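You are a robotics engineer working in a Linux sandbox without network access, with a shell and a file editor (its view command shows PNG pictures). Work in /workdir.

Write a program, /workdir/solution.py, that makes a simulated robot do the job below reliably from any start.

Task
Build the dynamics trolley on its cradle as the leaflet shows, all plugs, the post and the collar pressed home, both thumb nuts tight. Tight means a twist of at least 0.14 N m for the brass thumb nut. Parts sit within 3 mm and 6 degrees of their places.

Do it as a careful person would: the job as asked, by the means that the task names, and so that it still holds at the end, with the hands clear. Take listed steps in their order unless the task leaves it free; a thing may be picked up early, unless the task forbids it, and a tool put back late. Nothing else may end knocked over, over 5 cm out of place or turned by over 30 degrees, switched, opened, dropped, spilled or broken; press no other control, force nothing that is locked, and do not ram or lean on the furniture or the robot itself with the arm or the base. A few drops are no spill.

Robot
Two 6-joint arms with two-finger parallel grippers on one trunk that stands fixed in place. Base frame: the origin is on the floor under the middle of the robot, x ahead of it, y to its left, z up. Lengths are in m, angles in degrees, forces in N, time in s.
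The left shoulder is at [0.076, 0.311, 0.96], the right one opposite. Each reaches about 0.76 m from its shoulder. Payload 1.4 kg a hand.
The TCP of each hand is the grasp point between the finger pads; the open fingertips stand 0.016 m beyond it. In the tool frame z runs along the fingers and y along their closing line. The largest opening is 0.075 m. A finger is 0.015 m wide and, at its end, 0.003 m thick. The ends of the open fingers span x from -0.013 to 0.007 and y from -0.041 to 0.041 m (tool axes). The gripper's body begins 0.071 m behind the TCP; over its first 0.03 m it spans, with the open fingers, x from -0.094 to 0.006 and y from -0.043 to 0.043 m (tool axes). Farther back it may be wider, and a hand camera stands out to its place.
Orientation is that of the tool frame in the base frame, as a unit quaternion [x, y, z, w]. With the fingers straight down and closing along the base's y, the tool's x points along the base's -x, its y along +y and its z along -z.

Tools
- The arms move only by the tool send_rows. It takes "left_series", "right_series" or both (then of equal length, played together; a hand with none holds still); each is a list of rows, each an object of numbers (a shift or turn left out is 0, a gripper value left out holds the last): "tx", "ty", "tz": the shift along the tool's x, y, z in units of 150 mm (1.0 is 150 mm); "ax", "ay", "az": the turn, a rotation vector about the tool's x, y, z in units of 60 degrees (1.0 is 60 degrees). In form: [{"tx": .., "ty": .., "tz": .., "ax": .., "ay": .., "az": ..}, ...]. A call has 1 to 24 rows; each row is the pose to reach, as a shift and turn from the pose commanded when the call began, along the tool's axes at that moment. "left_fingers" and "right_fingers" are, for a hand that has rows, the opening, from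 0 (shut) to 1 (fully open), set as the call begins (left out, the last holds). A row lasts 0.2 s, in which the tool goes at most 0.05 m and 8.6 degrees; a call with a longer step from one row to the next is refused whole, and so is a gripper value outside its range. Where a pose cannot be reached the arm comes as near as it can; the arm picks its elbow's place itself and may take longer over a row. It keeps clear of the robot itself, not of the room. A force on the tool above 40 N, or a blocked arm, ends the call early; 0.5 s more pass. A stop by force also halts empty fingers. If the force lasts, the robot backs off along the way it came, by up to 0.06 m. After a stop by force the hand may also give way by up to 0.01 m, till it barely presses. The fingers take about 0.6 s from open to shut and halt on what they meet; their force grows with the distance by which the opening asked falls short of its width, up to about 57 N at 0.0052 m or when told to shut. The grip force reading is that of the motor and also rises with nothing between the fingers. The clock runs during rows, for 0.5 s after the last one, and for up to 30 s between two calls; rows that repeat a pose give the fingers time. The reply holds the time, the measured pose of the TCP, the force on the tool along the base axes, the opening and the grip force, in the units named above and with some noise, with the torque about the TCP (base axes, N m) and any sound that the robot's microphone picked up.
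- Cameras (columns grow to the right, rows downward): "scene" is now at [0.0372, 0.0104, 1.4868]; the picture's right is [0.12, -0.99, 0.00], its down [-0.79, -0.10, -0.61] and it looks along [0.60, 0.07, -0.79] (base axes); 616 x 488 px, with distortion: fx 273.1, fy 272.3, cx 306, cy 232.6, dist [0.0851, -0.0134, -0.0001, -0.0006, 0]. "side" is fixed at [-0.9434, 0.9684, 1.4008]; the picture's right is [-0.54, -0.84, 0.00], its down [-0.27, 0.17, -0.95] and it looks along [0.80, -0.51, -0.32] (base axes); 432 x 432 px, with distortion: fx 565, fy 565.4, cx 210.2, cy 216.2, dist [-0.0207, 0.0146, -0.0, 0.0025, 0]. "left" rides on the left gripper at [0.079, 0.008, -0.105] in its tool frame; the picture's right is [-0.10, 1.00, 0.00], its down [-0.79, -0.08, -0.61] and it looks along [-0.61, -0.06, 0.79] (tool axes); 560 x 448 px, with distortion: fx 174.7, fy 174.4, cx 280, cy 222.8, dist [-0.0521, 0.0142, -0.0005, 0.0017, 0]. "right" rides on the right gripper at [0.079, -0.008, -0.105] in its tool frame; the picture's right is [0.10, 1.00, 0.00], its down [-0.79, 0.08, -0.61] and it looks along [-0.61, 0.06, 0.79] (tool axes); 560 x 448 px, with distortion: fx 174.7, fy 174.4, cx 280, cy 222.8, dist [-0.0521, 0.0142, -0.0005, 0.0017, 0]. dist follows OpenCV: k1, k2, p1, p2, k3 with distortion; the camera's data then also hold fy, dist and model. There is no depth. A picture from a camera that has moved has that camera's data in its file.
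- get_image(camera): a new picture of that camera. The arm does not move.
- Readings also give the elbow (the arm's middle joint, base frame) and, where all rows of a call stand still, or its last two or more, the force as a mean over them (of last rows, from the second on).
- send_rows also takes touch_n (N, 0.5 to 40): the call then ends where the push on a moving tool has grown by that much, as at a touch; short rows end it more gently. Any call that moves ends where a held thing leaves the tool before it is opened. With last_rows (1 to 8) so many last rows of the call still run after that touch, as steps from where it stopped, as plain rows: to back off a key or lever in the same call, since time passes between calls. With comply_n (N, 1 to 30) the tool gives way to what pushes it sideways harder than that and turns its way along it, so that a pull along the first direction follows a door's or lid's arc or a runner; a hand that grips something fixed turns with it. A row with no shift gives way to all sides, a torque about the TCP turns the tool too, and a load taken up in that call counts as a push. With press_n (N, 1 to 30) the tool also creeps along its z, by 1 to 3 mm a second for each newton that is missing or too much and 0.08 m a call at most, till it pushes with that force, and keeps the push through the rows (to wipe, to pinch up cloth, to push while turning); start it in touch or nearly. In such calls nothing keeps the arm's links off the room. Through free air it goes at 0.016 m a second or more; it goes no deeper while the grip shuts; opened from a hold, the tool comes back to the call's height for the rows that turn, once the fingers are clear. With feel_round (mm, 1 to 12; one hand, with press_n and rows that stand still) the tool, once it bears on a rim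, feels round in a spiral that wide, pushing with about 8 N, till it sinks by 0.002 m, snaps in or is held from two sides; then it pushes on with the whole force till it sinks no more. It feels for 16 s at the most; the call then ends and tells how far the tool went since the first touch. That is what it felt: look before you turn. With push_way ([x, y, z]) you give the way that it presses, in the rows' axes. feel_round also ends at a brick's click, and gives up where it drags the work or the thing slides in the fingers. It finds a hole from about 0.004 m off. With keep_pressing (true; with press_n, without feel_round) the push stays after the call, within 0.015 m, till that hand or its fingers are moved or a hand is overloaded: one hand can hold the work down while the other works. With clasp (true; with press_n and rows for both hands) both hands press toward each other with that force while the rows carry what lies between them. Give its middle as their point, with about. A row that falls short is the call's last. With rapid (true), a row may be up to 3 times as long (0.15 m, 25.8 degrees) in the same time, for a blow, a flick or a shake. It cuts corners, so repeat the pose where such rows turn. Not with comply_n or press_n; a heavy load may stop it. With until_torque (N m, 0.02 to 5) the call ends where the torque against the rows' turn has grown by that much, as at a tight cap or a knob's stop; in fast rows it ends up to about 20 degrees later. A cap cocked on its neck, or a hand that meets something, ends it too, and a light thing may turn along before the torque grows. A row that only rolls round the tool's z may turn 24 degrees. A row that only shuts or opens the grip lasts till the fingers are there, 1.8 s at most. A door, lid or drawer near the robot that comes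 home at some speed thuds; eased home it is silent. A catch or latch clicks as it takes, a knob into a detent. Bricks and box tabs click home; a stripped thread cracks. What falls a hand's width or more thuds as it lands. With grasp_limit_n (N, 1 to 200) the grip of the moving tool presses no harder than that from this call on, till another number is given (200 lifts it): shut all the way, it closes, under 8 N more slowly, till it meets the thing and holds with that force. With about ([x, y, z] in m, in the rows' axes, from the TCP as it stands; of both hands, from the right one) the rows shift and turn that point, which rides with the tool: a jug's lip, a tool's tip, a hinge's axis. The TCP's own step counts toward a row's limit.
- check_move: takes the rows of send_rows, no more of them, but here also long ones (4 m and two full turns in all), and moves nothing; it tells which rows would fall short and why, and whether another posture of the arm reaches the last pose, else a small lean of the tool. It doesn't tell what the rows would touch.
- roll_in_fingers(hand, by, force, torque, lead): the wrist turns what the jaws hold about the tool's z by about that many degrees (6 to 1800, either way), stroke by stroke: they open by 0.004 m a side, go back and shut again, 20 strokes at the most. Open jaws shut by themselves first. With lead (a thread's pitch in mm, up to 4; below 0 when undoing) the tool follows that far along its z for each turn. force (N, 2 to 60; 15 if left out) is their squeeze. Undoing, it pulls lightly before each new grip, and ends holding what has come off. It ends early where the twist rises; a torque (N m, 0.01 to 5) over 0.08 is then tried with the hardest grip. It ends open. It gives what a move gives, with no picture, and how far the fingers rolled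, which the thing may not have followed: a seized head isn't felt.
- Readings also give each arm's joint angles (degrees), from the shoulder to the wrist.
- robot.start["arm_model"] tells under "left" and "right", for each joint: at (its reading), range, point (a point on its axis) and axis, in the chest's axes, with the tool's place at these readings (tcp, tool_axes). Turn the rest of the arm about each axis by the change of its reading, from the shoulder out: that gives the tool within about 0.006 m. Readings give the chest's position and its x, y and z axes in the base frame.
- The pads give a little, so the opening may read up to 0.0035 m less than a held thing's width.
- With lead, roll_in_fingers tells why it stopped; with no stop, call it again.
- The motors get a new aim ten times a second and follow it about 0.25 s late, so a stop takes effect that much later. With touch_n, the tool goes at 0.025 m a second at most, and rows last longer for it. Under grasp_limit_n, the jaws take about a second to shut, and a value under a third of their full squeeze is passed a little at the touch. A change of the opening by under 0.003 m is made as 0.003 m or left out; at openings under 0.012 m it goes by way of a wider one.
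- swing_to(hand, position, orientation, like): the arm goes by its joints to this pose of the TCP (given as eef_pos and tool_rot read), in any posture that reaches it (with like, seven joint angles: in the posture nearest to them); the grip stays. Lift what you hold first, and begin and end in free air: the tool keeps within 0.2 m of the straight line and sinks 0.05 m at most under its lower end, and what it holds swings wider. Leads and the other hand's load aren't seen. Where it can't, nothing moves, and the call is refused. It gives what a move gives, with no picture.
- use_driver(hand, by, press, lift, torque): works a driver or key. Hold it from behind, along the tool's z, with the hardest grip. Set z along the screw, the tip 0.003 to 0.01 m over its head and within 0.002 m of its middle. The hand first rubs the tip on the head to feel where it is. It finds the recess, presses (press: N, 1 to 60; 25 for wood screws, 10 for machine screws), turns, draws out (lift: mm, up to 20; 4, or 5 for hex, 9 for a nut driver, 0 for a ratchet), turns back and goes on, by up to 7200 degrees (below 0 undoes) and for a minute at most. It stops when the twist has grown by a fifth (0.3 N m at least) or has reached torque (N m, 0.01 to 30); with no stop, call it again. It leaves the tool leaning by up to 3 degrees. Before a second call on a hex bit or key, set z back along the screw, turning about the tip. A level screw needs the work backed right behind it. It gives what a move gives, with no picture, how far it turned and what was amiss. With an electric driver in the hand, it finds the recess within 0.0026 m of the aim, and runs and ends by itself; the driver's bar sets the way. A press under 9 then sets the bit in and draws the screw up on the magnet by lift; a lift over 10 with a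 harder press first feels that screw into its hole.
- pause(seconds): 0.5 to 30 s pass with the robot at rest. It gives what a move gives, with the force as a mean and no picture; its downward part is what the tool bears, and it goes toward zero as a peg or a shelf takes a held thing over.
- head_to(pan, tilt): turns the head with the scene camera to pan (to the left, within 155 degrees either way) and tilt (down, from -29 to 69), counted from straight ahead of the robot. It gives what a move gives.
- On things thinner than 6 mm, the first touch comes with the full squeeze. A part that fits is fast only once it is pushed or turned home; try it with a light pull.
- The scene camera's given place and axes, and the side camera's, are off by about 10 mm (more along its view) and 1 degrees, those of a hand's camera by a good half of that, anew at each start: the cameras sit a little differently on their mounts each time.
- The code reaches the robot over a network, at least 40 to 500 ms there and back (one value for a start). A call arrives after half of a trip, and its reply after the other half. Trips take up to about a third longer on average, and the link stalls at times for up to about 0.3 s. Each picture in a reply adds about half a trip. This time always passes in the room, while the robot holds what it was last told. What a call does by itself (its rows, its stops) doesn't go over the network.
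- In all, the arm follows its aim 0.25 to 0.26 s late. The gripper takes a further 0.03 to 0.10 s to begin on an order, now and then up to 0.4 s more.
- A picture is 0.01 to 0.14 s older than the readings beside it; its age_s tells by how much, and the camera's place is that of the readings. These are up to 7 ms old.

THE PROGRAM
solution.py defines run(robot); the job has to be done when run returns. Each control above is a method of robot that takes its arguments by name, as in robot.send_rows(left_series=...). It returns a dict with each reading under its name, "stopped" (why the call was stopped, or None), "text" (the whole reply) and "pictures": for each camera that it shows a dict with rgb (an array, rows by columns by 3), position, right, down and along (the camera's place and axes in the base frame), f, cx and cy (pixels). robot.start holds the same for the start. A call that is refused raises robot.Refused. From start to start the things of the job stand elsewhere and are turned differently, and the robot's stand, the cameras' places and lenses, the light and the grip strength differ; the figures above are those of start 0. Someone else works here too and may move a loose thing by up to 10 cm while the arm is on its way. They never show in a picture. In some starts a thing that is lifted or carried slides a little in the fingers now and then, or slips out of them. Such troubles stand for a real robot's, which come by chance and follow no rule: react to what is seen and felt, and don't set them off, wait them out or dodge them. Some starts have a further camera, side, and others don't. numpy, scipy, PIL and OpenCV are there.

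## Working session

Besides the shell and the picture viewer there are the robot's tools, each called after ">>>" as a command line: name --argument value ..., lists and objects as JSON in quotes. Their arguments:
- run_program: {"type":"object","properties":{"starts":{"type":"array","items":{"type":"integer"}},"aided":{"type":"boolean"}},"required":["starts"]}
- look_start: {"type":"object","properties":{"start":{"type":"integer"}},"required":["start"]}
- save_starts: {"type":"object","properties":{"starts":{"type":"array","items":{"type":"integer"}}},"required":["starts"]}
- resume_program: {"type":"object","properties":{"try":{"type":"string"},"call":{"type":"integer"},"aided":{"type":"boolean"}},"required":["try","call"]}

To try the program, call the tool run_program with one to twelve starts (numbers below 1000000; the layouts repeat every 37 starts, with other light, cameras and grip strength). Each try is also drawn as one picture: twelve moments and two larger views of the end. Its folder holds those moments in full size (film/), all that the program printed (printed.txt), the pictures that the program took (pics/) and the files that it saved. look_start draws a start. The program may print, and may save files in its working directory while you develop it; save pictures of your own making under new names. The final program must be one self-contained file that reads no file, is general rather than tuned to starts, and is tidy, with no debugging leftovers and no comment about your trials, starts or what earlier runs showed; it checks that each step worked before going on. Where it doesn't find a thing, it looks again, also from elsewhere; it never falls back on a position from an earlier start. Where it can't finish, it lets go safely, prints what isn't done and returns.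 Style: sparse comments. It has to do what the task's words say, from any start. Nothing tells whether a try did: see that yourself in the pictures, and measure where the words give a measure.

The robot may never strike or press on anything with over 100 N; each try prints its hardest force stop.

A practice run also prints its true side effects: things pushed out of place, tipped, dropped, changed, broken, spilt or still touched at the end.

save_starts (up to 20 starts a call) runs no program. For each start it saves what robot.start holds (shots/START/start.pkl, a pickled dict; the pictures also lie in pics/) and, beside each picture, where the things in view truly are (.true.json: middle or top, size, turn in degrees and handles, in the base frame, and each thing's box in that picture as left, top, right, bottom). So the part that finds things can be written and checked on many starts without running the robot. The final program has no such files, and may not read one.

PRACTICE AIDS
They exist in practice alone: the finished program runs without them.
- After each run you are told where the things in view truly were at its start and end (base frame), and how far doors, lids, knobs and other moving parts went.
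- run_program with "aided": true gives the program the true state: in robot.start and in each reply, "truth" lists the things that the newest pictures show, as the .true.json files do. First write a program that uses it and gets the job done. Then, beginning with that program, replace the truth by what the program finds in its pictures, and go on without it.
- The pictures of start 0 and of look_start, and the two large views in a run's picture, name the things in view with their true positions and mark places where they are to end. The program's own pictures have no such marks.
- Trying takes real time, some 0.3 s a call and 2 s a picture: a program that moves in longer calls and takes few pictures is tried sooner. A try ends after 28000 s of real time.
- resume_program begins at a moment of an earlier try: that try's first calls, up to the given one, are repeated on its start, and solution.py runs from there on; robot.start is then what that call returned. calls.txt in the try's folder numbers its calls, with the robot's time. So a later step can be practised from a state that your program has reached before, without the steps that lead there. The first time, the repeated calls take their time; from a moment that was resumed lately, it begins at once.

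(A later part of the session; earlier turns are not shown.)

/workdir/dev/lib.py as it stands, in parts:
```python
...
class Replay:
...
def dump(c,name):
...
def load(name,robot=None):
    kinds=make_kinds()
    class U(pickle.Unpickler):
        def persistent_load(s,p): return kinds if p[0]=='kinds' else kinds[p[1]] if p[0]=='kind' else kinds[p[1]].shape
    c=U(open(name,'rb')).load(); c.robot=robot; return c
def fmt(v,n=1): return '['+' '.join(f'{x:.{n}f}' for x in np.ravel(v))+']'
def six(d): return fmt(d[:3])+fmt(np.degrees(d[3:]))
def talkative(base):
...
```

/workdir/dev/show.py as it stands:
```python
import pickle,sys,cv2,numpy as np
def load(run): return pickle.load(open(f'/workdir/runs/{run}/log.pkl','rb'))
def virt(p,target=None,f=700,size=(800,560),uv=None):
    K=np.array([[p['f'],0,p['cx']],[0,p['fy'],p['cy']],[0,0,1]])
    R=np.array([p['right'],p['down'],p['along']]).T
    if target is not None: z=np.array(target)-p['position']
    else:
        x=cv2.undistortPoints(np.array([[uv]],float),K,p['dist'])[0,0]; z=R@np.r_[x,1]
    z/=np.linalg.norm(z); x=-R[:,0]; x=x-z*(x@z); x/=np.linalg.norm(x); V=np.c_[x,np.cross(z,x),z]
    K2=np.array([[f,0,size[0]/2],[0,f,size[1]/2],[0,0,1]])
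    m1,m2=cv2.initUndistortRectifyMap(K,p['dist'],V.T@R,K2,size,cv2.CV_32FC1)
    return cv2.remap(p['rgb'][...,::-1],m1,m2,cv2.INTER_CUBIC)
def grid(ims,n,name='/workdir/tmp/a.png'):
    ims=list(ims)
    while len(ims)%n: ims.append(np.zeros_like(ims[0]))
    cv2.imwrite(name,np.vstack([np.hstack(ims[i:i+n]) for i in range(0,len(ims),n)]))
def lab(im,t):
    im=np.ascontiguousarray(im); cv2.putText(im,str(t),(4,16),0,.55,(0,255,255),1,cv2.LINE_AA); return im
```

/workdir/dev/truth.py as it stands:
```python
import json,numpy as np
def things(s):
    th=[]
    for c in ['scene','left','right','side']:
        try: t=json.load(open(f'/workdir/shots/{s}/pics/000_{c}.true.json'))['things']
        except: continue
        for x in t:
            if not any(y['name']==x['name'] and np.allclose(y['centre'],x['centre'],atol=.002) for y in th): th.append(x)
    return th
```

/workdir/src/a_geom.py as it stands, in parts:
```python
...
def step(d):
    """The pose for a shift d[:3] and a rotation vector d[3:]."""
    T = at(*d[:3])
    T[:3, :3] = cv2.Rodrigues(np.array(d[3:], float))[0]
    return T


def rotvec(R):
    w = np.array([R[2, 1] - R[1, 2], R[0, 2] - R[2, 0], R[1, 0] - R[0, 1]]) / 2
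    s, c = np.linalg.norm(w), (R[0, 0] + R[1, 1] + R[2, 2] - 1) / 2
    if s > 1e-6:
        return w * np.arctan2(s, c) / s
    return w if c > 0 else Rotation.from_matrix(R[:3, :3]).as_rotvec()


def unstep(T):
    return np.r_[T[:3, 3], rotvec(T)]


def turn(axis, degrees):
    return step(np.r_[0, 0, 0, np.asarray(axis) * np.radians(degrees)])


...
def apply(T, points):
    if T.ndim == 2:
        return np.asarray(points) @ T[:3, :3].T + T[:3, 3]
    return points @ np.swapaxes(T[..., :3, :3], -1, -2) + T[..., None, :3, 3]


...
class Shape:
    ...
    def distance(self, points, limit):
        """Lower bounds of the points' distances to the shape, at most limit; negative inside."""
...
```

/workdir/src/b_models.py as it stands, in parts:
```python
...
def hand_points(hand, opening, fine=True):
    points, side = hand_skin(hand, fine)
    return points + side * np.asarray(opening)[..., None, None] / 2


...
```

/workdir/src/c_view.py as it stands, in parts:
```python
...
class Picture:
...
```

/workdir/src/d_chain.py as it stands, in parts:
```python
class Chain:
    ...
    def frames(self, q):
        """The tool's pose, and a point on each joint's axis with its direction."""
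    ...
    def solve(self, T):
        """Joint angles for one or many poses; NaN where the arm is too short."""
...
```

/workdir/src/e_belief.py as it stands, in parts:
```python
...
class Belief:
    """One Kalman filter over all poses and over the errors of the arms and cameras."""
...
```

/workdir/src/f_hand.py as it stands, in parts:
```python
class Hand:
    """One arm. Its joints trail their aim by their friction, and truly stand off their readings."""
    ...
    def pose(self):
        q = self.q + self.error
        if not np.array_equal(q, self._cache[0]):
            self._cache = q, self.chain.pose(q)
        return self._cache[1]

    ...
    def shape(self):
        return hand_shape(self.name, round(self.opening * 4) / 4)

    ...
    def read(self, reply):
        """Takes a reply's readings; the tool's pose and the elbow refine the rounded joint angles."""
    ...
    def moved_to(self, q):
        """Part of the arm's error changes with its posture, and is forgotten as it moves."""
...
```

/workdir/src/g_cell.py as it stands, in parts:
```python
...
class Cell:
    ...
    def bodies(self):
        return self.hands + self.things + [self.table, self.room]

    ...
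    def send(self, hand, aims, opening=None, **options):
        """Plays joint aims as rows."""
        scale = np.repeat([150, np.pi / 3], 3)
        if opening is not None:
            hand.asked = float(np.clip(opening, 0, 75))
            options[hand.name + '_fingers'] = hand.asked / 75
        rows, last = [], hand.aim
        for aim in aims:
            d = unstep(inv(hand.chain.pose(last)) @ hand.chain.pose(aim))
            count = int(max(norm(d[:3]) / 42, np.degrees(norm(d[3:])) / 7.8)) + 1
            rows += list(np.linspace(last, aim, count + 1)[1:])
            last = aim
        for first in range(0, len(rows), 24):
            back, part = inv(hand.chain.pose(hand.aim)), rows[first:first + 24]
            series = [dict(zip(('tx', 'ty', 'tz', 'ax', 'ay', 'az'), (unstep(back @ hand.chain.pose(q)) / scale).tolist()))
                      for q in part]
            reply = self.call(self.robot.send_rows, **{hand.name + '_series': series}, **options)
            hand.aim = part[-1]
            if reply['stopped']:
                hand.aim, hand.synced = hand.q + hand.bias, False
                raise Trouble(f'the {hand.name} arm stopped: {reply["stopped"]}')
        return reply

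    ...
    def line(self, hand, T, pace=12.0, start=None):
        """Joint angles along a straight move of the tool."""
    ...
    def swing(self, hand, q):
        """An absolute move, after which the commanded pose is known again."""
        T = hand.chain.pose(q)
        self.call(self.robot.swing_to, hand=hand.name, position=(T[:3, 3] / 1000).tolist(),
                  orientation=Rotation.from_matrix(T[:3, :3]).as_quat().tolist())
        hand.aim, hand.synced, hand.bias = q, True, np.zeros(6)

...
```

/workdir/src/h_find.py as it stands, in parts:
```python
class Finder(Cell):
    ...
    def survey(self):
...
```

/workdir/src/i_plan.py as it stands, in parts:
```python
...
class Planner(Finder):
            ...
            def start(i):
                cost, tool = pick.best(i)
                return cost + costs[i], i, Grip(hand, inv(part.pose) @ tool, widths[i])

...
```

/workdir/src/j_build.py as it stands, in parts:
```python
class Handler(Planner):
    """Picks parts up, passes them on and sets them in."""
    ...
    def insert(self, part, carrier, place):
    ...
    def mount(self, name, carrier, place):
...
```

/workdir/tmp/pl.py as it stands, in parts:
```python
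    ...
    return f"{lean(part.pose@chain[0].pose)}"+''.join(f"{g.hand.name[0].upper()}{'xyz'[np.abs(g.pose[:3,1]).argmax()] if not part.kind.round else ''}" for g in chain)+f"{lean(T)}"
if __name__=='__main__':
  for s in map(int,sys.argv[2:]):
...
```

View /workdir/tmp/a.png

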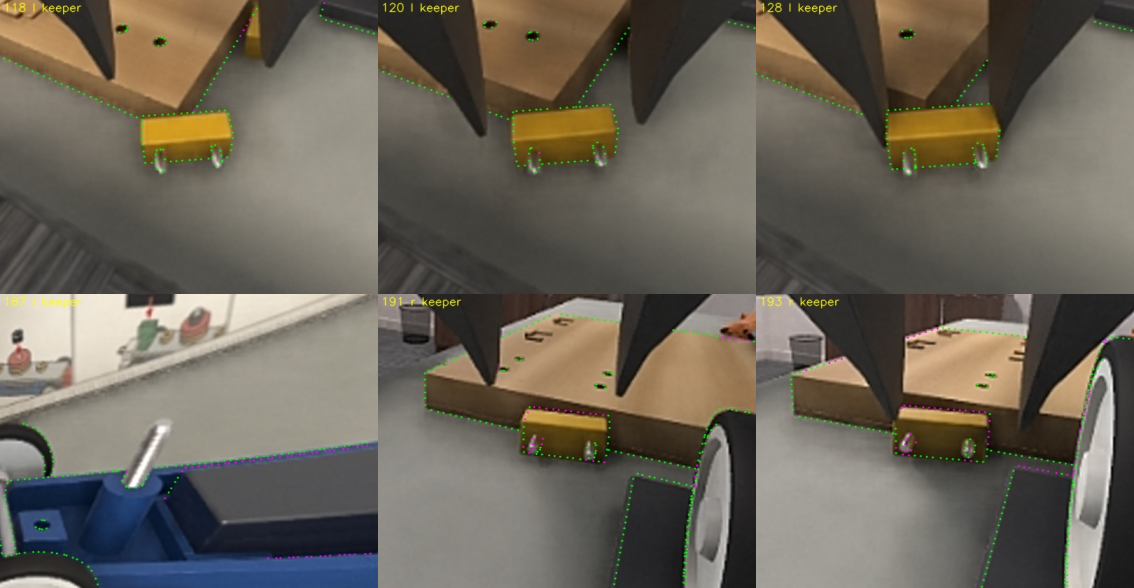

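```bash
cd /workdir && cat > tmp/t2.py <<'E'
import sys; sys.path.insert(0,'/workdir/dev')
from lib import *
r=Replay('014'); c=Handler(r)
see=c.belief.see
def show(tag):
    sd=np.sqrt(np.diag(c.belief.cover))
    print(tag,*[fmt(np.degrees(h.local[:6]))+fmt(np.degrees(sd[h.slot][:1]),2) for h in c.hands],*[fmt(unstep(b.pose)[[0,1,2,5]]*[1,1,1,57.3]) for b in [c.cradle]+c.boards],six(unstep(c.head.local@inv(P[0].stated))) if P else '')
P=[]
fit=c.belief.fit
def f(pic,cam,bodies,group):
    if cam is c.head: P[:]=[pic]
    s=fit(pic,cam,bodies,group); show(f'{r.n} {cam.name[0]} {group[0].name[:6]} {s.get(group[0],9):.2f}'); return s
c.belief.fit=f
c.survey()
print(c.hands[0].chain.axes[0],c.hands[1].chain.axes[0])
E
python3 tmp/t2.py | cut -c1-230
```

```text
6 s cradle 0.67 [0.0 0.0 0.0 0.0 0.0 0.0][0.80] [0.0 0.0 0.0 0.0 0.0 0.0][0.80] [449.2 61.6 739.9 -88.9] [400.4 376.6 739.9 -90.0] [391.4 -243.2 739.9 -90.0] [5.2 -14.1 5.0][-0.6 -0.3 0.0]
6 s board 0.61 [0.0 0.0 0.0 0.0 0.0 0.0][0.80] [0.0 0.0 0.0 0.0 0.0 0.0][0.80] [441.7 69.4 739.9 -89.3] [398.7 383.8 739.8 -89.1] [391.4 -243.2 739.9 -90.0] [-9.6 2.7 9.0][0.1 0.2 -0.1]
6 s board 0.84 [0.0 0.0 0.0 0.0 0.0 0.0][0.80] [0.0 0.0 0.0 0.0 0.0 0.0][0.80] [440.3 67.2 740.0 -88.8] [394.6 381.2 739.8 -88.8] [388.1 -251.7 739.8 -91.7] [-12.7 -7.4 12.6][-0.4 0.2 0.2]
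8 l left 0.63 [0.0 0.0 0.0 0.0 0.0 0.0][0.80] [0.0 0.0 0.0 0.0 0.0 0.0][0.80] [440.3 67.2 740.0 -88.8] [394.6 381.2 739.8 -88.8] [388.1 -251.7 739.8 -91.7] [-12.7 -7.4 12.6][-0.4 0.2 0.2]
8 l board 0.53 [-0.4 -1.0 0.2 -5.7 -0.1 0.6][0.65] [0.0 0.0 0.0 0.0 0.0 0.0][0.80] [462.0 53.0 739.9 -90.3] [424.2 368.4 739.6 -90.4] [401.5 -264.7 739.7 -93.2] [6.4 -9.9 13.1][-0.3 0.3 -1.3]
10 l left 0.72 [-0.4 -1.0 0.2 -5.6 -0.1 0.5][0.65] [0.0 0.0 0.0 0.0 0.0 0.0][0.80] [461.6 52.9 739.9 -90.3] [423.7 368.3 739.6 -90.4] [401.2 -264.8 739.7 -93.2] [6.0 -10.1 13.1][-0.3 0.3 -1.3]
10 l cradle 0.74 [-0.1 -0.8 0.3 -5.6 0.1 1.3][0.55] [0.0 0.0 0.0 0.0 0.0 0.0][0.80] [462.6 50.2 739.9 -89.9] [422.6 365.4 739.5 -90.0] [404.5 -267.9 739.6 -92.8] [7.5 -16.0 13.1][-0.4 0.3 -0.9]
13 r right 0.67 [-0.1 -0.8 0.3 -5.6 0.1 1.3][0.55] [0.0 0.0 0.0 0.0 0.0 0.0][0.80] [462.6 50.2 739.9 -89.9] [422.6 365.4 739.5 -90.0] [404.5 -267.9 739.6 -92.8] [7.5 -16.0 13.1][-0.4 0.3 -0.9]
13 r board 0.71 [1.4 -1.1 0.8 -5.8 0.1 1.2][0.29] [-1.4 0.6 -1.4 0.4 -0.4 -3.6][0.28] [454.8 40.3 739.8 -91.4] [423.1 356.3 739.4 -91.5] [388.2 -276.2 739.5 -94.3] [-0.6 -14.2 12.2][-0.4 0.2 -2.4]
15 r right 0.80 [1.4 -1.1 0.8 -5.8 0.1 1.2][0.29] [-1.3 0.6 -1.4 0.5 -0.4 -3.6][0.28] [454.7 40.2 739.8 -91.4] [423.1 356.2 739.4 -91.5] [388.0 -276.4 739.5 -94.3] [-0.8 -14.2 12.2][-0.4 0.2 -2.5]
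15 r cradle 0.72 [2.0 -1.3 1.1 -5.9 0.1 1.6][0.25] [-2.3 -0.1 0.1 0.4 -0.6 -4.6][0.22] [452.0 35.4 740.4 -91.8] [421.7 351.7 739.9 -91.8] [383.8 -280.9 739.9 -94.6] [-4.4 -17.0 13.3][-0.4 0.2 -2.7]
[ 0.  0. -1.] [0. 0. 1.]/workdir/tmp/t2.py:6: RuntimeWarning: invalid value encountered in sqrt
  sd=np.sqrt(np.diag(c.belief.cover))
```

```bash
cd /workdir && cat > tmp/t3.py <<'E'
import sys; sys.path.insert(0,'/workdir/dev')
from lib import *
from scipy.optimize import least_squares
talkative(Handler)
def collect(runs,dumpf,true):
    c=load(dumpf); rows=[]
    G=true@inv(c.cradle.pose)
    for run in runs:
        st,log=pickle.load(open(glob.glob(f'runs/{run}*/log.pkl')[0],'rb'))
        for n,name,k,r in log:
            if name!='get_image':
                for h in c.hands: h.read(r)
            elif k['camera']!='scene':
                h=c.hands[k['camera']=='right']; pic=Picture(r['pictures'][h.name]); h.moved_to(h.chain.solve(pic.stated@inv(h.mount)))
                sc=c.belief.see(pic,h.camera,c.bodies(),[c.cradle,c.chassis]+c.boards)
                if max(sc.values(),default=0)>.4: rows.append((h.name,n,h.q.copy(),true@inv(c.cradle.pose)@h.camera.pose))
    for h in c.hands:
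        R=[x for x in rows if x[0]==h.name]
        def res(p,tool=False):
            out=[]
            for _,n,q,T in R:
                d=unstep(inv(h.chain.pose(q+np.radians(p[:6]))@h.mount@step(p[6:12]*[1,1,1,.01745,.01745,.01745]))@T); out.append(d*[1,1,1,200,200,200])
            return np.r_[np.ravel(out),p[6:9]*.2,p[9:12]*1,p[:6]*.05]
        s=least_squares(res,np.zeros(12)); e=res(s.x)[:6*len(R)].reshape(-1,6)
        print(h.name,len(R),fmt(s.x[:6]),fmt(s.x[6:9]),fmt(s.x[9:]),'rms',fmt(e.std(0)*[1,1,1,.286,.286,.286],2))
        for _,n,q,T in R[:2]+R[-2:]:
            A=h.chain.pose(q); B=T@inv(h.mount@step(s.x[6:12]*[1,1,1,.01745,.01745,.01745])); print('   ',n,fmt(np.degrees(q),0),'tcp err',fmt(B[:3,3]-A[:3,3]),fmt(np.degrees(rotvec(A[:3,:3].T@B[:3,:3]))))
collect(['014','015'],'runs/014_start7/s16.pkl',at(437.5,50,740)@turn(EZ,-90))
E
python3 tmp/t3.py; for s in 0 6; do python3 -c "
import sys; sys.path.insert(0,'/workdir/dev')
from lib import *
c=load('runs/013_start$s/surveyed.pkl'); print(*[fmt(np.degrees(h.local[:6])) for h in c.hands],six(unstep(c.cradle.pose)))"; done
```

```text
left 38 [0.3 -5.4 7.5 -8.0 0.1 1.9] [-0.8 -3.5 10.7] [-0.0 0.2 0.2] rms [5.68 6.95 6.09 0.70 0.66 0.55]
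    8 [4 33 84 70 103 -32] tcp err [-5.6 1.6 1.5] [-3.2 -5.1 -3.2]
    10 [47 46 61 75 104 -47] tcp err [-8.4 -9.8 2.3] [-4.5 -3.6 -3.4]
    185 [14 48 81 68 80 -22] tcp err [-2.7 0.9 -5.0] [-3.0 -6.0 -0.7]
    187 [16 44 88 63 102 33] tcp err [-6.2 -6.3 -2.8] [3.7 -5.6 -3.4]
right 14 [-0.5 0.4 -0.4 1.4 -0.5 -4.6] [-1.6 -1.0 0.8] [-0.6 -0.2 0.0] rms [1.23 1.07 1.43 0.40 0.21 0.22]
    13 [23 32 84 70 103 -32] tcp err [-0.4 -0.8 0.9] [-1.1 -0.2 -4.2]
    15 [53 50 53 68 102 -36] tcp err [2.3 -4.5 -2.0] [-1.3 0.5 -4.5]
    191 [56 57 64 28 66 -35] tcp err [3.6 -6.9 -5.6] [-1.2 1.4 -3.9]
    193 [57 65 55 30 67 -34] tcp err [6.8 -8.8 -5.7] [-1.0 1.4 -3.7]
[0.3 -0.8 0.9 -1.7 -0.4 -0.9] [-1.7 -0.1 0.1 0.4 -2.3 1.4] [543.5 95.8 740.8][-0.0 0.1 -90.2]
[-0.8 0.2 -0.3 0.5 -1.6 0.9] [-1.0 -0.5 0.6 -0.1 -2.2 0.6] [540.9 50.1 740.8][-0.0 0.1 -90.3]
```

```bash
cd /workdir && python3 - <<'E'
s=open('tmp/t3.py').read()
s=s.replace("s=least_squares(res,np.zeros(12));","s=least_squares(res,np.zeros(12),loss='cauchy',f_scale=2);")
s=s.replace("for _,n,q,T in R[:2]+R[-2:]:","for (_,n,q,T),ee in list(zip(R,e))[::2]:").replace("B[:3,:3]))))","B[:3,:3]))),fmt(ee*[1,1,1,.286,.286,.286]))")
open('tmp/t3.py','w').write(s)
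E
python3 tmp/t3.py
```

```text
left 38 [-0.2 -5.9 7.0 -7.7 0.6 1.8] [-5.6 -2.1 9.7] [0.4 -0.4 0.2] rms [6.08 7.19 7.82 0.40 0.45 0.28]
    8 [4 33 84 70 103 -32] tcp err [-1.7 6.3 1.5] [-3.6 -5.5 -3.5] [2.1 -5.8 -0.8 -0.3 -0.1 -0.1]
    18 [-32 31 94 62 86 56] tcp err [-11.2 8.3 0.7] [5.1 -3.6 -1.4] [12.7 3.3 3.9 0.4 0.0 0.2]
    25 [-32 36 99 54 86 57] tcp err [-10.9 8.5 0.9] [5.3 -3.4 -1.7] [12.5 2.7 5.5 0.5 0.1 -0.1]
    31 [44 60 49 71 82 -47] tcp err [6.3 -9.7 -3.6] [-5.0 -3.5 -1.2] [-3.2 -10.7 15.9 0.6 -0.1 -0.1]
    48 [44 56 50 72 81 -47] tcp err [4.1 -10.9 -2.5] [-4.9 -3.6 -0.8] [-4.0 -8.7 16.1 0.5 -0.3 0.0]
    54 [-20 28 109 52 85 69] tcp err [-9.7 3.2 1.1] [6.3 -2.8 -1.3] [10.4 -0.4 1.0 0.0 -0.4 -0.0]
    61 [-20 26 107 56 85 69] tcp err [-9.5 3.3 1.2] [6.4 -2.8 -1.3] [10.4 0.2 0.1 -0.1 -0.4 -0.2]
    66 [31 42 85 62 93 -61] tcp err [4.8 -5.2 0.9] [-6.0 -3.0 -2.7] [1.8 0.4 9.0 -0.2 0.2 -0.2]
    79 [-17 38 87 52 87 -18] tcp err [-7.3 14.3 3.0] [-2.1 -6.0 -1.7] [11.4 -12.0 -3.8 0.1 -0.2 -0.3]
    88 [-17 43 90 44 87 -18] tcp err [-7.4 14.5 3.9] [-2.1 -6.3 -2.0] [10.9 -14.2 -3.5 -0.2 -0.1 -0.4]
    92 [32 51 67 61 95 30] tcp err [-7.8 -4.4 0.6] [2.2 -5.7 -2.4] [-3.8 -19.5 -3.5 0.3 0.3 0.6]
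    108 [31 47 67 63 94 30] tcp err [-7.4 -2.9 1.0] [2.1 -5.8 -2.5] [-2.4 -18.9 -3.5 0.2 0.5 0.5]
    116 [26 18 126 42 104 26] tcp err [-7.9 -3.9 0.5] [2.2 -6.2 -3.5] [-5.3 -2.6 -7.6 -0.3 0.1 0.3]
    120 [14 15 141 27 96 45] tcp err [-7.3 -2.1 0.6] [4.4 -5.7 -2.8] [-0.5 -5.5 -6.0 -0.7 -0.0 -0.1]
    130 [14 10 140 32 96 45] tcp err [-8.3 -1.8 0.6] [4.5 -5.6 -2.9] [0.4 -4.4 -8.1 -0.7 -0.0 -0.2]
    137 [18 9 127 22 44 -26] tcp err [-3.8 2.3 3.5] [-3.6 -3.9 2.3] [-0.6 0.5 2.0 0.2 1.1 0.3]
    150 [10 4 123 39 41 -37] tcp err [-3.7 4.0 0.8] [-3.9 -3.2 2.8] [0.0 3.5 -0.8 0.2 0.7 0.3]
    159 [51 42 135 -51 82 -95] tcp err [-8.1 -3.9 28.6] [-6.1 1.3 -0.5] [-0.6 -0.6 18.4 0.1 -0.6 0.2]
    185 [14 48 81 68 80 -22] tcp err [0.7 5.3 -7.4] [-3.4 -6.5 -1.1] [3.0 -11.3 6.0 -0.6 0.6 0.3]
right 14 [-0.5 0.4 -0.4 1.5 -0.5 -4.6] [-1.8 -1.1 1.1] [-0.6 -0.2 0.0] rms [1.19 1.10 1.47 0.40 0.21 0.21]
    13 [23 32 84 70 103 -32] tcp err [-0.7 -0.8 1.1] [-1.1 -0.2 -4.2] [2.6 1.4 1.2 -1.0 -0.4 -0.0]
    32 [8 67 55 52 32 11] tcp err [-0.3 -3.9 -1.2] [-0.7 0.5 -3.0] [1.2 1.0 1.5 0.1 0.1 0.3]
    49 [8 67 55 52 32 12] tcp err [-0.0 -4.1 -1.2] [-0.7 0.6 -2.9] [1.2 1.4 1.6 0.1 0.1 0.3]
    136 [36 35 95 29 42 45] tcp err [0.1 -6.5 -3.9] [0.2 0.5 -3.6] [-1.5 -0.2 0.2 -0.2 0.1 -0.3]
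    149 [38 38 94 25 43 47] tcp err [-1.4 -6.5 -3.0] [0.5 0.6 -3.3] [0.3 -1.2 -1.0 -0.0 -0.2 -0.3]
    158 [32 42 82 43 72 -51] tcp err [2.5 -5.6 -0.4] [-1.2 0.3 -3.6] [-1.4 -0.0 -1.4 -0.1 -0.1 0.1]
    191 [56 57 64 28 66 -35] tcp err [3.4 -7.2 -5.5] [-1.2 1.5 -3.9] [0.3 -1.3 -1.2 0.7 0.4 0.0]
```

```bash
cd /workdir && cat > tmp/t4.py <<'E'
import sys; sys.path.insert(0,'/workdir/dev')
from lib import *
from scipy.optimize import least_squares
talkative(Handler)
def collect(runs,dumpf,true):
    c=load(dumpf); rows=[]
    for run in runs:
        st,log=pickle.load(open(glob.glob(f'runs/{run}*/log.pkl')[0],'rb'))
        for n,name,k,r in log:
            if name!='get_image':
                for h in c.hands: h.read(r)
            elif k['camera']!='scene':
                h=c.hands[k['camera']=='right']; pic=Picture(r['pictures'][h.name]); h.moved_to(h.chain.solve(pic.stated@inv(h.mount)))
                sc=c.belief.see(pic,h.camera,c.bodies(),[c.cradle,c.chassis]+c.boards)
                if max(sc.values(),default=0)>.5: rows.append((h.name,n,h.q.copy(),true@inv(c.cradle.pose)@h.camera.pose))
    return c,rows
if not os.path.exists('tmp/rows7.pkl'):
    c,rows=collect(['014','015'],'runs/014_start7/s16.pkl',at(437.5,50,740)@turn(EZ,-90)); pickle.dump(rows,open('tmp/rows7.pkl','wb'))
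c=load('runs/014_start7/s16.pkl'); rows=pickle.load(open('tmp/rows7.pkl','rb'))
def links(ch,q):
    R=np.eye(3); out=[R]
    for j in range(6): R=R@cv2.Rodrigues(ch.axes[j]*(q[j]-ch.zero[j]))[0]; out.append(R)
    return out
for h in c.hands:
  R=[x for x in rows if x[0]==h.name]
  for extra in ([],[0],[1],[2],[3],[4],[5],[0,4]):
    def res(p):
        out=[]
        for _,n,q,T in R:
            L=links(h.chain,q); sh=sum((L[j]@p[12+3*i:15+3*i] for i,j in enumerate(extra)),np.zeros(3))
            d=unstep(inv(at(*sh)@h.chain.pose(q+np.radians(p[:6]))@h.mount@step(p[6:12]*[1,1,1,.01745,.01745,.01745]))@T); out.append(d*[1,1,1,200,200,200])
        return np.r_[np.ravel(out),p[6:9]*.3,p[9:12]*2,p[:6]*.2,p[12:]*.05]
    s=least_squares(res,np.zeros(12+3*len(extra))); s=least_squares(res,s.x,loss='soft_l1',f_scale=2); e=res(s.x)[:6*len(R)].reshape(-1,6)
    print(h.name,extra,len(R),fmt(s.x[:6]),fmt(s.x[6:9]),fmt(s.x[9:12]),fmt(s.x[12:]),'mad',fmt(1.48*np.median(np.abs(e),0)*[1,1,1,.286,.286,.286],2))
print(c.hands[0].chain.points.round(),c.hands[0].chain.tool[:3,3])
E
python3 tmp/t4.py
```

```text
left [] 38 [0.2 -5.6 7.7 -8.5 0.3 1.9] [-3.1 -2.7 9.9] [0.3 -0.0 0.1] [] mad [5.44 8.11 6.91 0.34 0.34 0.38]
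left [0] 38 [-0.4 -0.5 0.8 -6.7 0.5 1.2] [-0.0 -5.3 3.6] [0.3 -0.1 -0.1] [-24.7 -1.9 1.2] mad [1.62 1.82 1.02 0.49 0.41 0.26]
left [1] 38 [-0.4 -1.3 -0.0 -5.1 0.5 1.1] [3.7 -1.2 8.6] [0.3 0.0 -0.2] [-27.6 -8.6 -6.2] mad [4.13 4.81 6.27 0.50 0.37 0.25]
left [2] 38 [-0.5 -0.9 3.0 -8.3 0.3 1.3] [-1.9 -0.9 8.5] [0.2 -0.0 0.1] [-20.7 -5.5 -3.5] mad [6.48 8.58 6.13 0.36 0.44 0.28]
left [3] 38 [-0.2 -3.3 0.7 -3.8 0.6 1.4] [-0.6 -1.7 10.3] [0.3 -0.1 -0.1] [-7.4 -4.7 -25.3] mad [5.56 7.30 5.31 0.39 0.42 0.32]
left [4] 38 [-0.6 -2.2 3.3 -7.6 0.4 1.0] [1.8 4.5 6.0] [0.3 -0.0 -0.1] [5.7 -8.7 -20.0] mad [6.61 7.33 4.76 0.49 0.38 0.20]
left [5] 38 [-0.9 -1.8 2.8 -7.4 0.4 0.7] [2.6 5.5 4.0] [0.2 -0.0 -0.2] [8.2 -10.9 -21.2] mad [6.29 4.34 5.48 0.46 0.42 0.14]
left [0, 4] 38 [-0.3 -0.0 0.4 -6.9 0.5 1.3] [0.2 -7.0 5.8] [0.4 -0.1 -0.1] [-24.3 -2.4 1.1 -4.6 1.0 -3.1] mad [1.10 1.91 1.27 0.45 0.34 0.28]
right [] 14 [-0.5 0.4 -0.4 1.4 -0.5 -4.5] [-1.8 -1.0 0.9] [-0.5 -0.1 -0.0] [] mad [1.55 1.53 1.64 0.19 0.19 0.17]
right [0] 14 [-0.1 -0.5 1.0 0.7 -0.3 -4.1] [-1.0 -0.3 -2.6] [-0.7 0.0 0.0] [5.5 1.8 -3.4] mad [0.90 1.04 0.73 0.17 0.22 0.16]
right [1] 14 [-0.5 -0.5 1.2 0.7 -0.5 -4.5] [-1.1 -1.0 -1.7] [-0.6 -0.1 -0.1] [5.7 0.7 -1.6] mad [1.15 0.83 1.36 0.20 0.20 0.15]
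right [2] 14 [-0.5 0.2 0.4 0.8 -0.5 -4.5] [-1.4 -1.1 0.7] [-0.6 -0.1 -0.0] [-0.1 -0.1 2.7] mad [1.96 1.07 1.18 0.21 0.19 0.16]
right [3] 14 [-0.5 -0.1 0.6 0.9 -0.5 -4.4] [-1.1 -1.0 -0.8] [-0.6 -0.1 -0.1] [3.4 0.2 1.4] mad [1.24 0.98 1.66 0.17 0.19 0.16]
right [4] 14 [-0.6 0.2 0.5 0.7 -0.5 -4.6] [-1.5 -1.3 0.7] [-0.6 -0.1 -0.1] [-2.2 0.5 2.8] mad [1.83 1.19 1.19 0.20 0.19 0.17]
right [5] 14 [-0.5 0.1 0.5 0.9 -0.4 -4.5] [-1.5 -1.2 -0.1] [-0.6 -0.1 -0.0] [0.0 0.4 2.9] mad [1.58 1.19 1.19 0.18 0.21 0.15]
right [0, 4] 14 [-0.2 -0.5 1.2 0.6 -0.4 -4.2] [-1.0 -0.4 -2.9] [-0.6 -0.0 -0.0] [5.6 1.0 -1.9 1.1 1.5 0.6] mad [0.77 1.08 0.72 0.17 0.22 0.16]
[[  60.  300.  919.]
 [  80.  300.  960.]
 [  80.  300. 1224.]
 [ 325.  300. 1284.]
 [ 399.  300. 1323.]
 [ 434.  300. 1284.]] [ 565.28  299.99 1239.89]
```

```bash
cd /workdir && cat > tmp/t1.py <<'E'
import sys; sys.path.insert(0,'/workdir/dev')
from lib import *
talkative(Handler)
c=load('runs/014_start7/s16.pkl')
st=pickle.load(open('shots/7/start.pkl','rb')); print(st['left_eef_pos'],st['right_eef_pos'])
for h,o,s in zip(c.hands,([-0.4,-0.5,0.8,-6.7,0.5,1.2],[-0.1,-0.5,1.0,0.7,-0.3,-4.1]),([-24.7,-1.9,1.2],[5.5,1.8,-3.4])):
    print(s)
    for p in [(350,300,850),(400,300,800),(400,150,800),(290,450,980),np.array(st[h.name+'_eef_pos'])*1000*(1,h.side,1)]:
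        T=at(p[0],p[1]*h.side,p[2])@turn(EY,180); q=h.chain.solve(T); print('  ',p,fmt(T[:3,3]-h.chain.pose(q+np.radians(o))[:3,3]))
E
python3 tmp/t1.py
```

```text
[0.2572, 0.087, 0.9924] [0.3329, -0.2117, 0.9912]
[-24.7, -1.9, 1.2]
   (350, 300, 850) [-24.3 -2.7 3.8]
   (400, 300, 800) [-24.4 -3.1 3.2]
   (400, 150, 800) [-24.6 6.0 2.8]
   (290, 450, 980) [-19.8 -13.9 3.7]
   [257.2  87.  992.4] [-21.2 14.8 3.3]
[5.5, 1.8, -3.4]
   (350, 300, 850) [8.1 2.7 0.2]
   (400, 300, 800) [8.0 2.8 -0.4]
   (400, 150, 800) [7.2 5.8 -0.6]
   (290, 450, 980) [6.2 -0.8 1.2]
   [332.9 211.7 991.2] [6.9 4.7 0.7]
```

```bash
cd /workdir && cat > tmp/t1.py <<'E'
import sys; sys.path.insert(0,'/workdir/dev')
from lib import *
talkative(Handler)
c=load('runs/015_start7/x200.pkl'); h=c.hands[1]
st,log=pickle.load(open('runs/015_start7/log.pkl','rb'))
for n,name,k,r in log:
    if name!='get_image' and (n>189 or 120<n<128): s='left' if n<150 else 'right'; print(n,fmt(np.array(r[s+'_eef_pos'])*1000),r[s+'_ft_force'],r[s+'_ft_torque'],r[s+'_joint angles'],r[s+'_opening'])
P=hand_points('right',46)
for b in c.things+[c.table]:
    d=b.shape.distance(apply(inv(b.pose)@h.pose,P),30)
    if d.min()<25: print(b.name,d.min().round(1),P[d.argmin()])
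E
python3 tmp/t1.py; ls runs/015_start7/film
```

```text
121 [250.8 238.0 761.1] [-0.6, -1.3, 1.1] [0.06, -0.01, 0.01] [13.9, 18.3, 0.0, 141.4, 23.3, 95.6, 44.9] 0.0566
122 [256.8 237.6 765.6] [-1.2, -0.2, 1.7] [0.02, 0.01, 0.03] [13.8, 16.8, 0.0, 141.5, 23.0, 96.0, 44.8] 0.0566
123 [250.3 238.7 761.4] [-0.3, 0.1, 0.3] [0.02, -0.01, -0.03] [13.8, 18.0, 0.0, 141.8, 23.1, 95.8, 44.9] 0.0566
124 [255.4 237.0 765.9] [-1.2, -0.4, 0.7] [0.0, 0.02, -0.05] [13.9, 16.5, 0.0, 141.8, 22.9, 95.8, 44.9] 0.0566
125 [250.3 238.6 760.9] [-1.9, 1.0, 1.8] [-0.02, 0.0, -0.04] [14.0, 18.0, 0.0, 141.7, 23.1, 96.0, 44.9] 0.0566
126 [254.7 237.7 763.6] [-0.6, 0.4, 0.6] [0.01, 0.02, 0.03] [14.0, 17.1, 0.0, 141.8, 22.8, 96.2, 45.5] 0.0566
127 [254.6 237.5 763.6] [-0.6, 0.6, -0.5] [0.0, 0.01, 0.01] [14.0, 17.1, 0.0, 141.8, 22.8, 96.2, 45.5] 0.0391
190 [340.7 200.7 802.6] [0.5, 0.7, 1.3] [-0.06, 0.03, -0.03] [56.3, 57.6, 0.0, 63.8, 28.1, 66.1, -35.2] 0.047
192 [348.3 215.9 782.0] [-4.9, -6.7, -0.2] [0.06, 0.01, 0.05] [56.7, 64.8, 0.0, 54.5, 30.5, 67.0, -33.5] 0.047
194 [347.1 232.7 780.9] [-4.6, -8.2, 2.8] [0.05, 0.05, 0.04] [57.8, 68.4, 0.0, 48.0, 32.2, 67.7, -32.6] 0.047
195 [346.7 232.7 780.4] [-1.5, -3.9, 4.1] [-0.01, 0.06, 0.04] [57.8, 68.5, 0.0, 47.9, 32.2, 67.7, -32.6] 0.047
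196 [346.9 233.0 780.4] [4.2, 2.9, 6.8] [-0.07, 0.18, 0.02] [57.8, 68.5, 0.0, 47.9, 32.1, 67.7, -32.6] 0.047
197 [346.9 232.7 780.2] [1.2, -0.8, 6.0] [0.0, 0.14, 0.04] [57.8, 68.5, 0.0, 47.9, 32.2, 67.8, -32.6] 0.047
198 [346.7 232.5 780.2] [-3.5, -7.0, 4.0] [0.03, 0.04, 0.01] [57.8, 68.5, 0.0, 48.0, 32.2, 67.7, -32.6] 0.047
199 [346.9 232.7 780.3] [1.2, 0.7, 3.7] [-0.07, 0.17, 0.01] [57.8, 68.5, 0.0, 47.9, 32.2, 67.7, -32.6] 0.047
200 [344.2 232.8 782.2] [0.9, 1.0, 0.1] [-0.07, 0.06, 0.03] [57.8, 68.3, 0.0, 48.0, 32.5, 67.0, -32.3] 0.0
cradle 23.7 [ 100.   -20.8 -106. ]
chassis 17.8 [ 100.   -20.8 -106. ]
board 3.9 [ -0.5  -24.76  16.  ]
wheel set 21.0 [  73.   -20.8 -106. ]
keeper 3.7 [ 5.8 25.4 16. ]
table 21.2 [ 5.8 25.4 16. ]
00_0s.png
01_22s.png
02_46s.png
03_66s.png
04_83s.png
05_115s.png
06_141s.png
07_181s.png
08_208s.png
09_246s.png
10_311s.png
11_348s.png
```

```bash
cd /workdir && cat dev/plot.py; cat > tmp/fr.py <<'E'
import sys; sys.path.insert(0,'/workdir/dev')
from lib import *
def lags(runs):
    out=[]; H=None
    for run in runs:
        st,log=pickle.load(open(glob.glob(f'runs/{run}*/log.pkl')[0],'rb'))
        if H is None: B=Belief(); H={n:Hand(B,n,st) for n in HANDS}; cmd={}
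        for n,name,k,r in log:
            if name=='get_image': continue
            before={s:h.q for s,h in H.items()}
            for h in H.values(): h.read(r)
            if name=='swing_to':
                T=at(*np.array(k['position'])*1000); T[:3,:3]=Rotation.from_quat(k['orientation']).as_matrix(); cmd[k['hand']]=T
            if name=='send_rows':
                for s,h in H.items():
                    if s+'_series' in k and s in cmd:
                        rows=k[s+'_series']; d=[np.array([w[a] for a in('tx','ty','tz','ax','ay','az')])*np.repeat([150,np.pi/3],3) for w in rows]
                        prev=h.chain.solve(cmd[s]@step(d[-3])) if len(d)>2 else None
                        cmd[s]=cmd[s]@step(d[-1]); aim=h.chain.solve(cmd[s])
                        if r['stopped']: del cmd[s]
                        elif prev is not None and len(d)<24: out.append((s,n,h.q,aim,aim-prev,h.q-before[s],h.chain.frames(h.q),h.force))
    return out
if __name__=='__main__':
  L=lags(sys.argv[1:]); im=np.full((600,1200,3),255,np.uint8)
  for j in range(6):
    x0,y0=400*(j%3),300*(j//3)+150; cv2.line(im,(x0,y0),(x0+390,y0),(0,0,0)); 
    for v in (-1,1): cv2.line(im,(x0,y0+v*60),(x0+390,y0+v*60),(200,200,200))
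    for s,n,q,aim,way,mv,(T,P,A),F in L:
        if abs(way[j])>.002 and abs(mv[j])>.004 and np.sign(way[j])==np.sign(mv[j]):
            masses=[((P[1]+P[2])/2,1.0),((P[2]+P[3])/2,1.2),(P[4],.8),(apply(T,(-30,0,-100)),.9)][{0:0,1:0,2:1,3:2,4:3,5:3}[j]:]
            tau=sum(np.cross(p-P[j],-EZ*m*9.81)@A[j] for p,m in masses)/1000
            cv2.circle(im,(int(x0+10+abs(tau)*(25 if j<3 else 150)) if j else int(x0+200+q[0]*100),int(y0-60*np.degrees(aim-q)[j])),3,(255,0,0) if s=='left' else (0,0,255),-1 if way[j]>0 else 1)
  cv2.imwrite('tmp/b.png',im)
E
python3 tmp/fr.py 014 015; python3 -c "
import cv2; a=cv2.imread('/workdir/runs/015_start7/film/11_348s.png'); b=cv2.imread('/workdir/tmp/b.png'); print(a.shape)
a=cv2.resize(a,(1200,int(a.shape[0]*1200/a.shape[1]))) if a.shape[1]>1200 else cv2.copyMakeBorder(a,0,0,0,1200-a.shape[1],0); cv2.imwrite('/workdir/tmp/a.png',cv2.vconcat([a,b]))"
```

```text
import cv2,numpy as np
def scatter(series,xr,yr,title='',size=(400,300),lines=False):
    im=np.full((size[1],size[0],3),255,np.uint8); C=[(200,0,0),(0,150,0),(0,0,220),(150,0,150),(0,150,200),(90,90,90)]
    f=lambda x,y:(int((x-xr[0])/(xr[1]-xr[0])*size[0]),int(size[1]-(y-yr[0])/(yr[1]-yr[0])*size[1]))
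    cv2.line(im,f(xr[0],0),f(xr[1],0),(180,)*3); cv2.line(im,f(0,yr[0]),f(0,yr[1]),(180,)*3)
    for (X,Y),c in zip(series,C):
        P=[f(x,y) for x,y in zip(X,Y)]
        for p in P: cv2.circle(im,p,2,c,-1)
        if lines: cv2.polylines(im,[np.array(P)],False,c)
    cv2.putText(im,f'{title} x{xr} y{yr}',(4,14),0,.42,(0,0,0),1,cv2.LINE_AA); cv2.rectangle(im,(0,0),(size[0]-1,size[1]-1),(0,0,0)); return im
(400, 640, 3)
```

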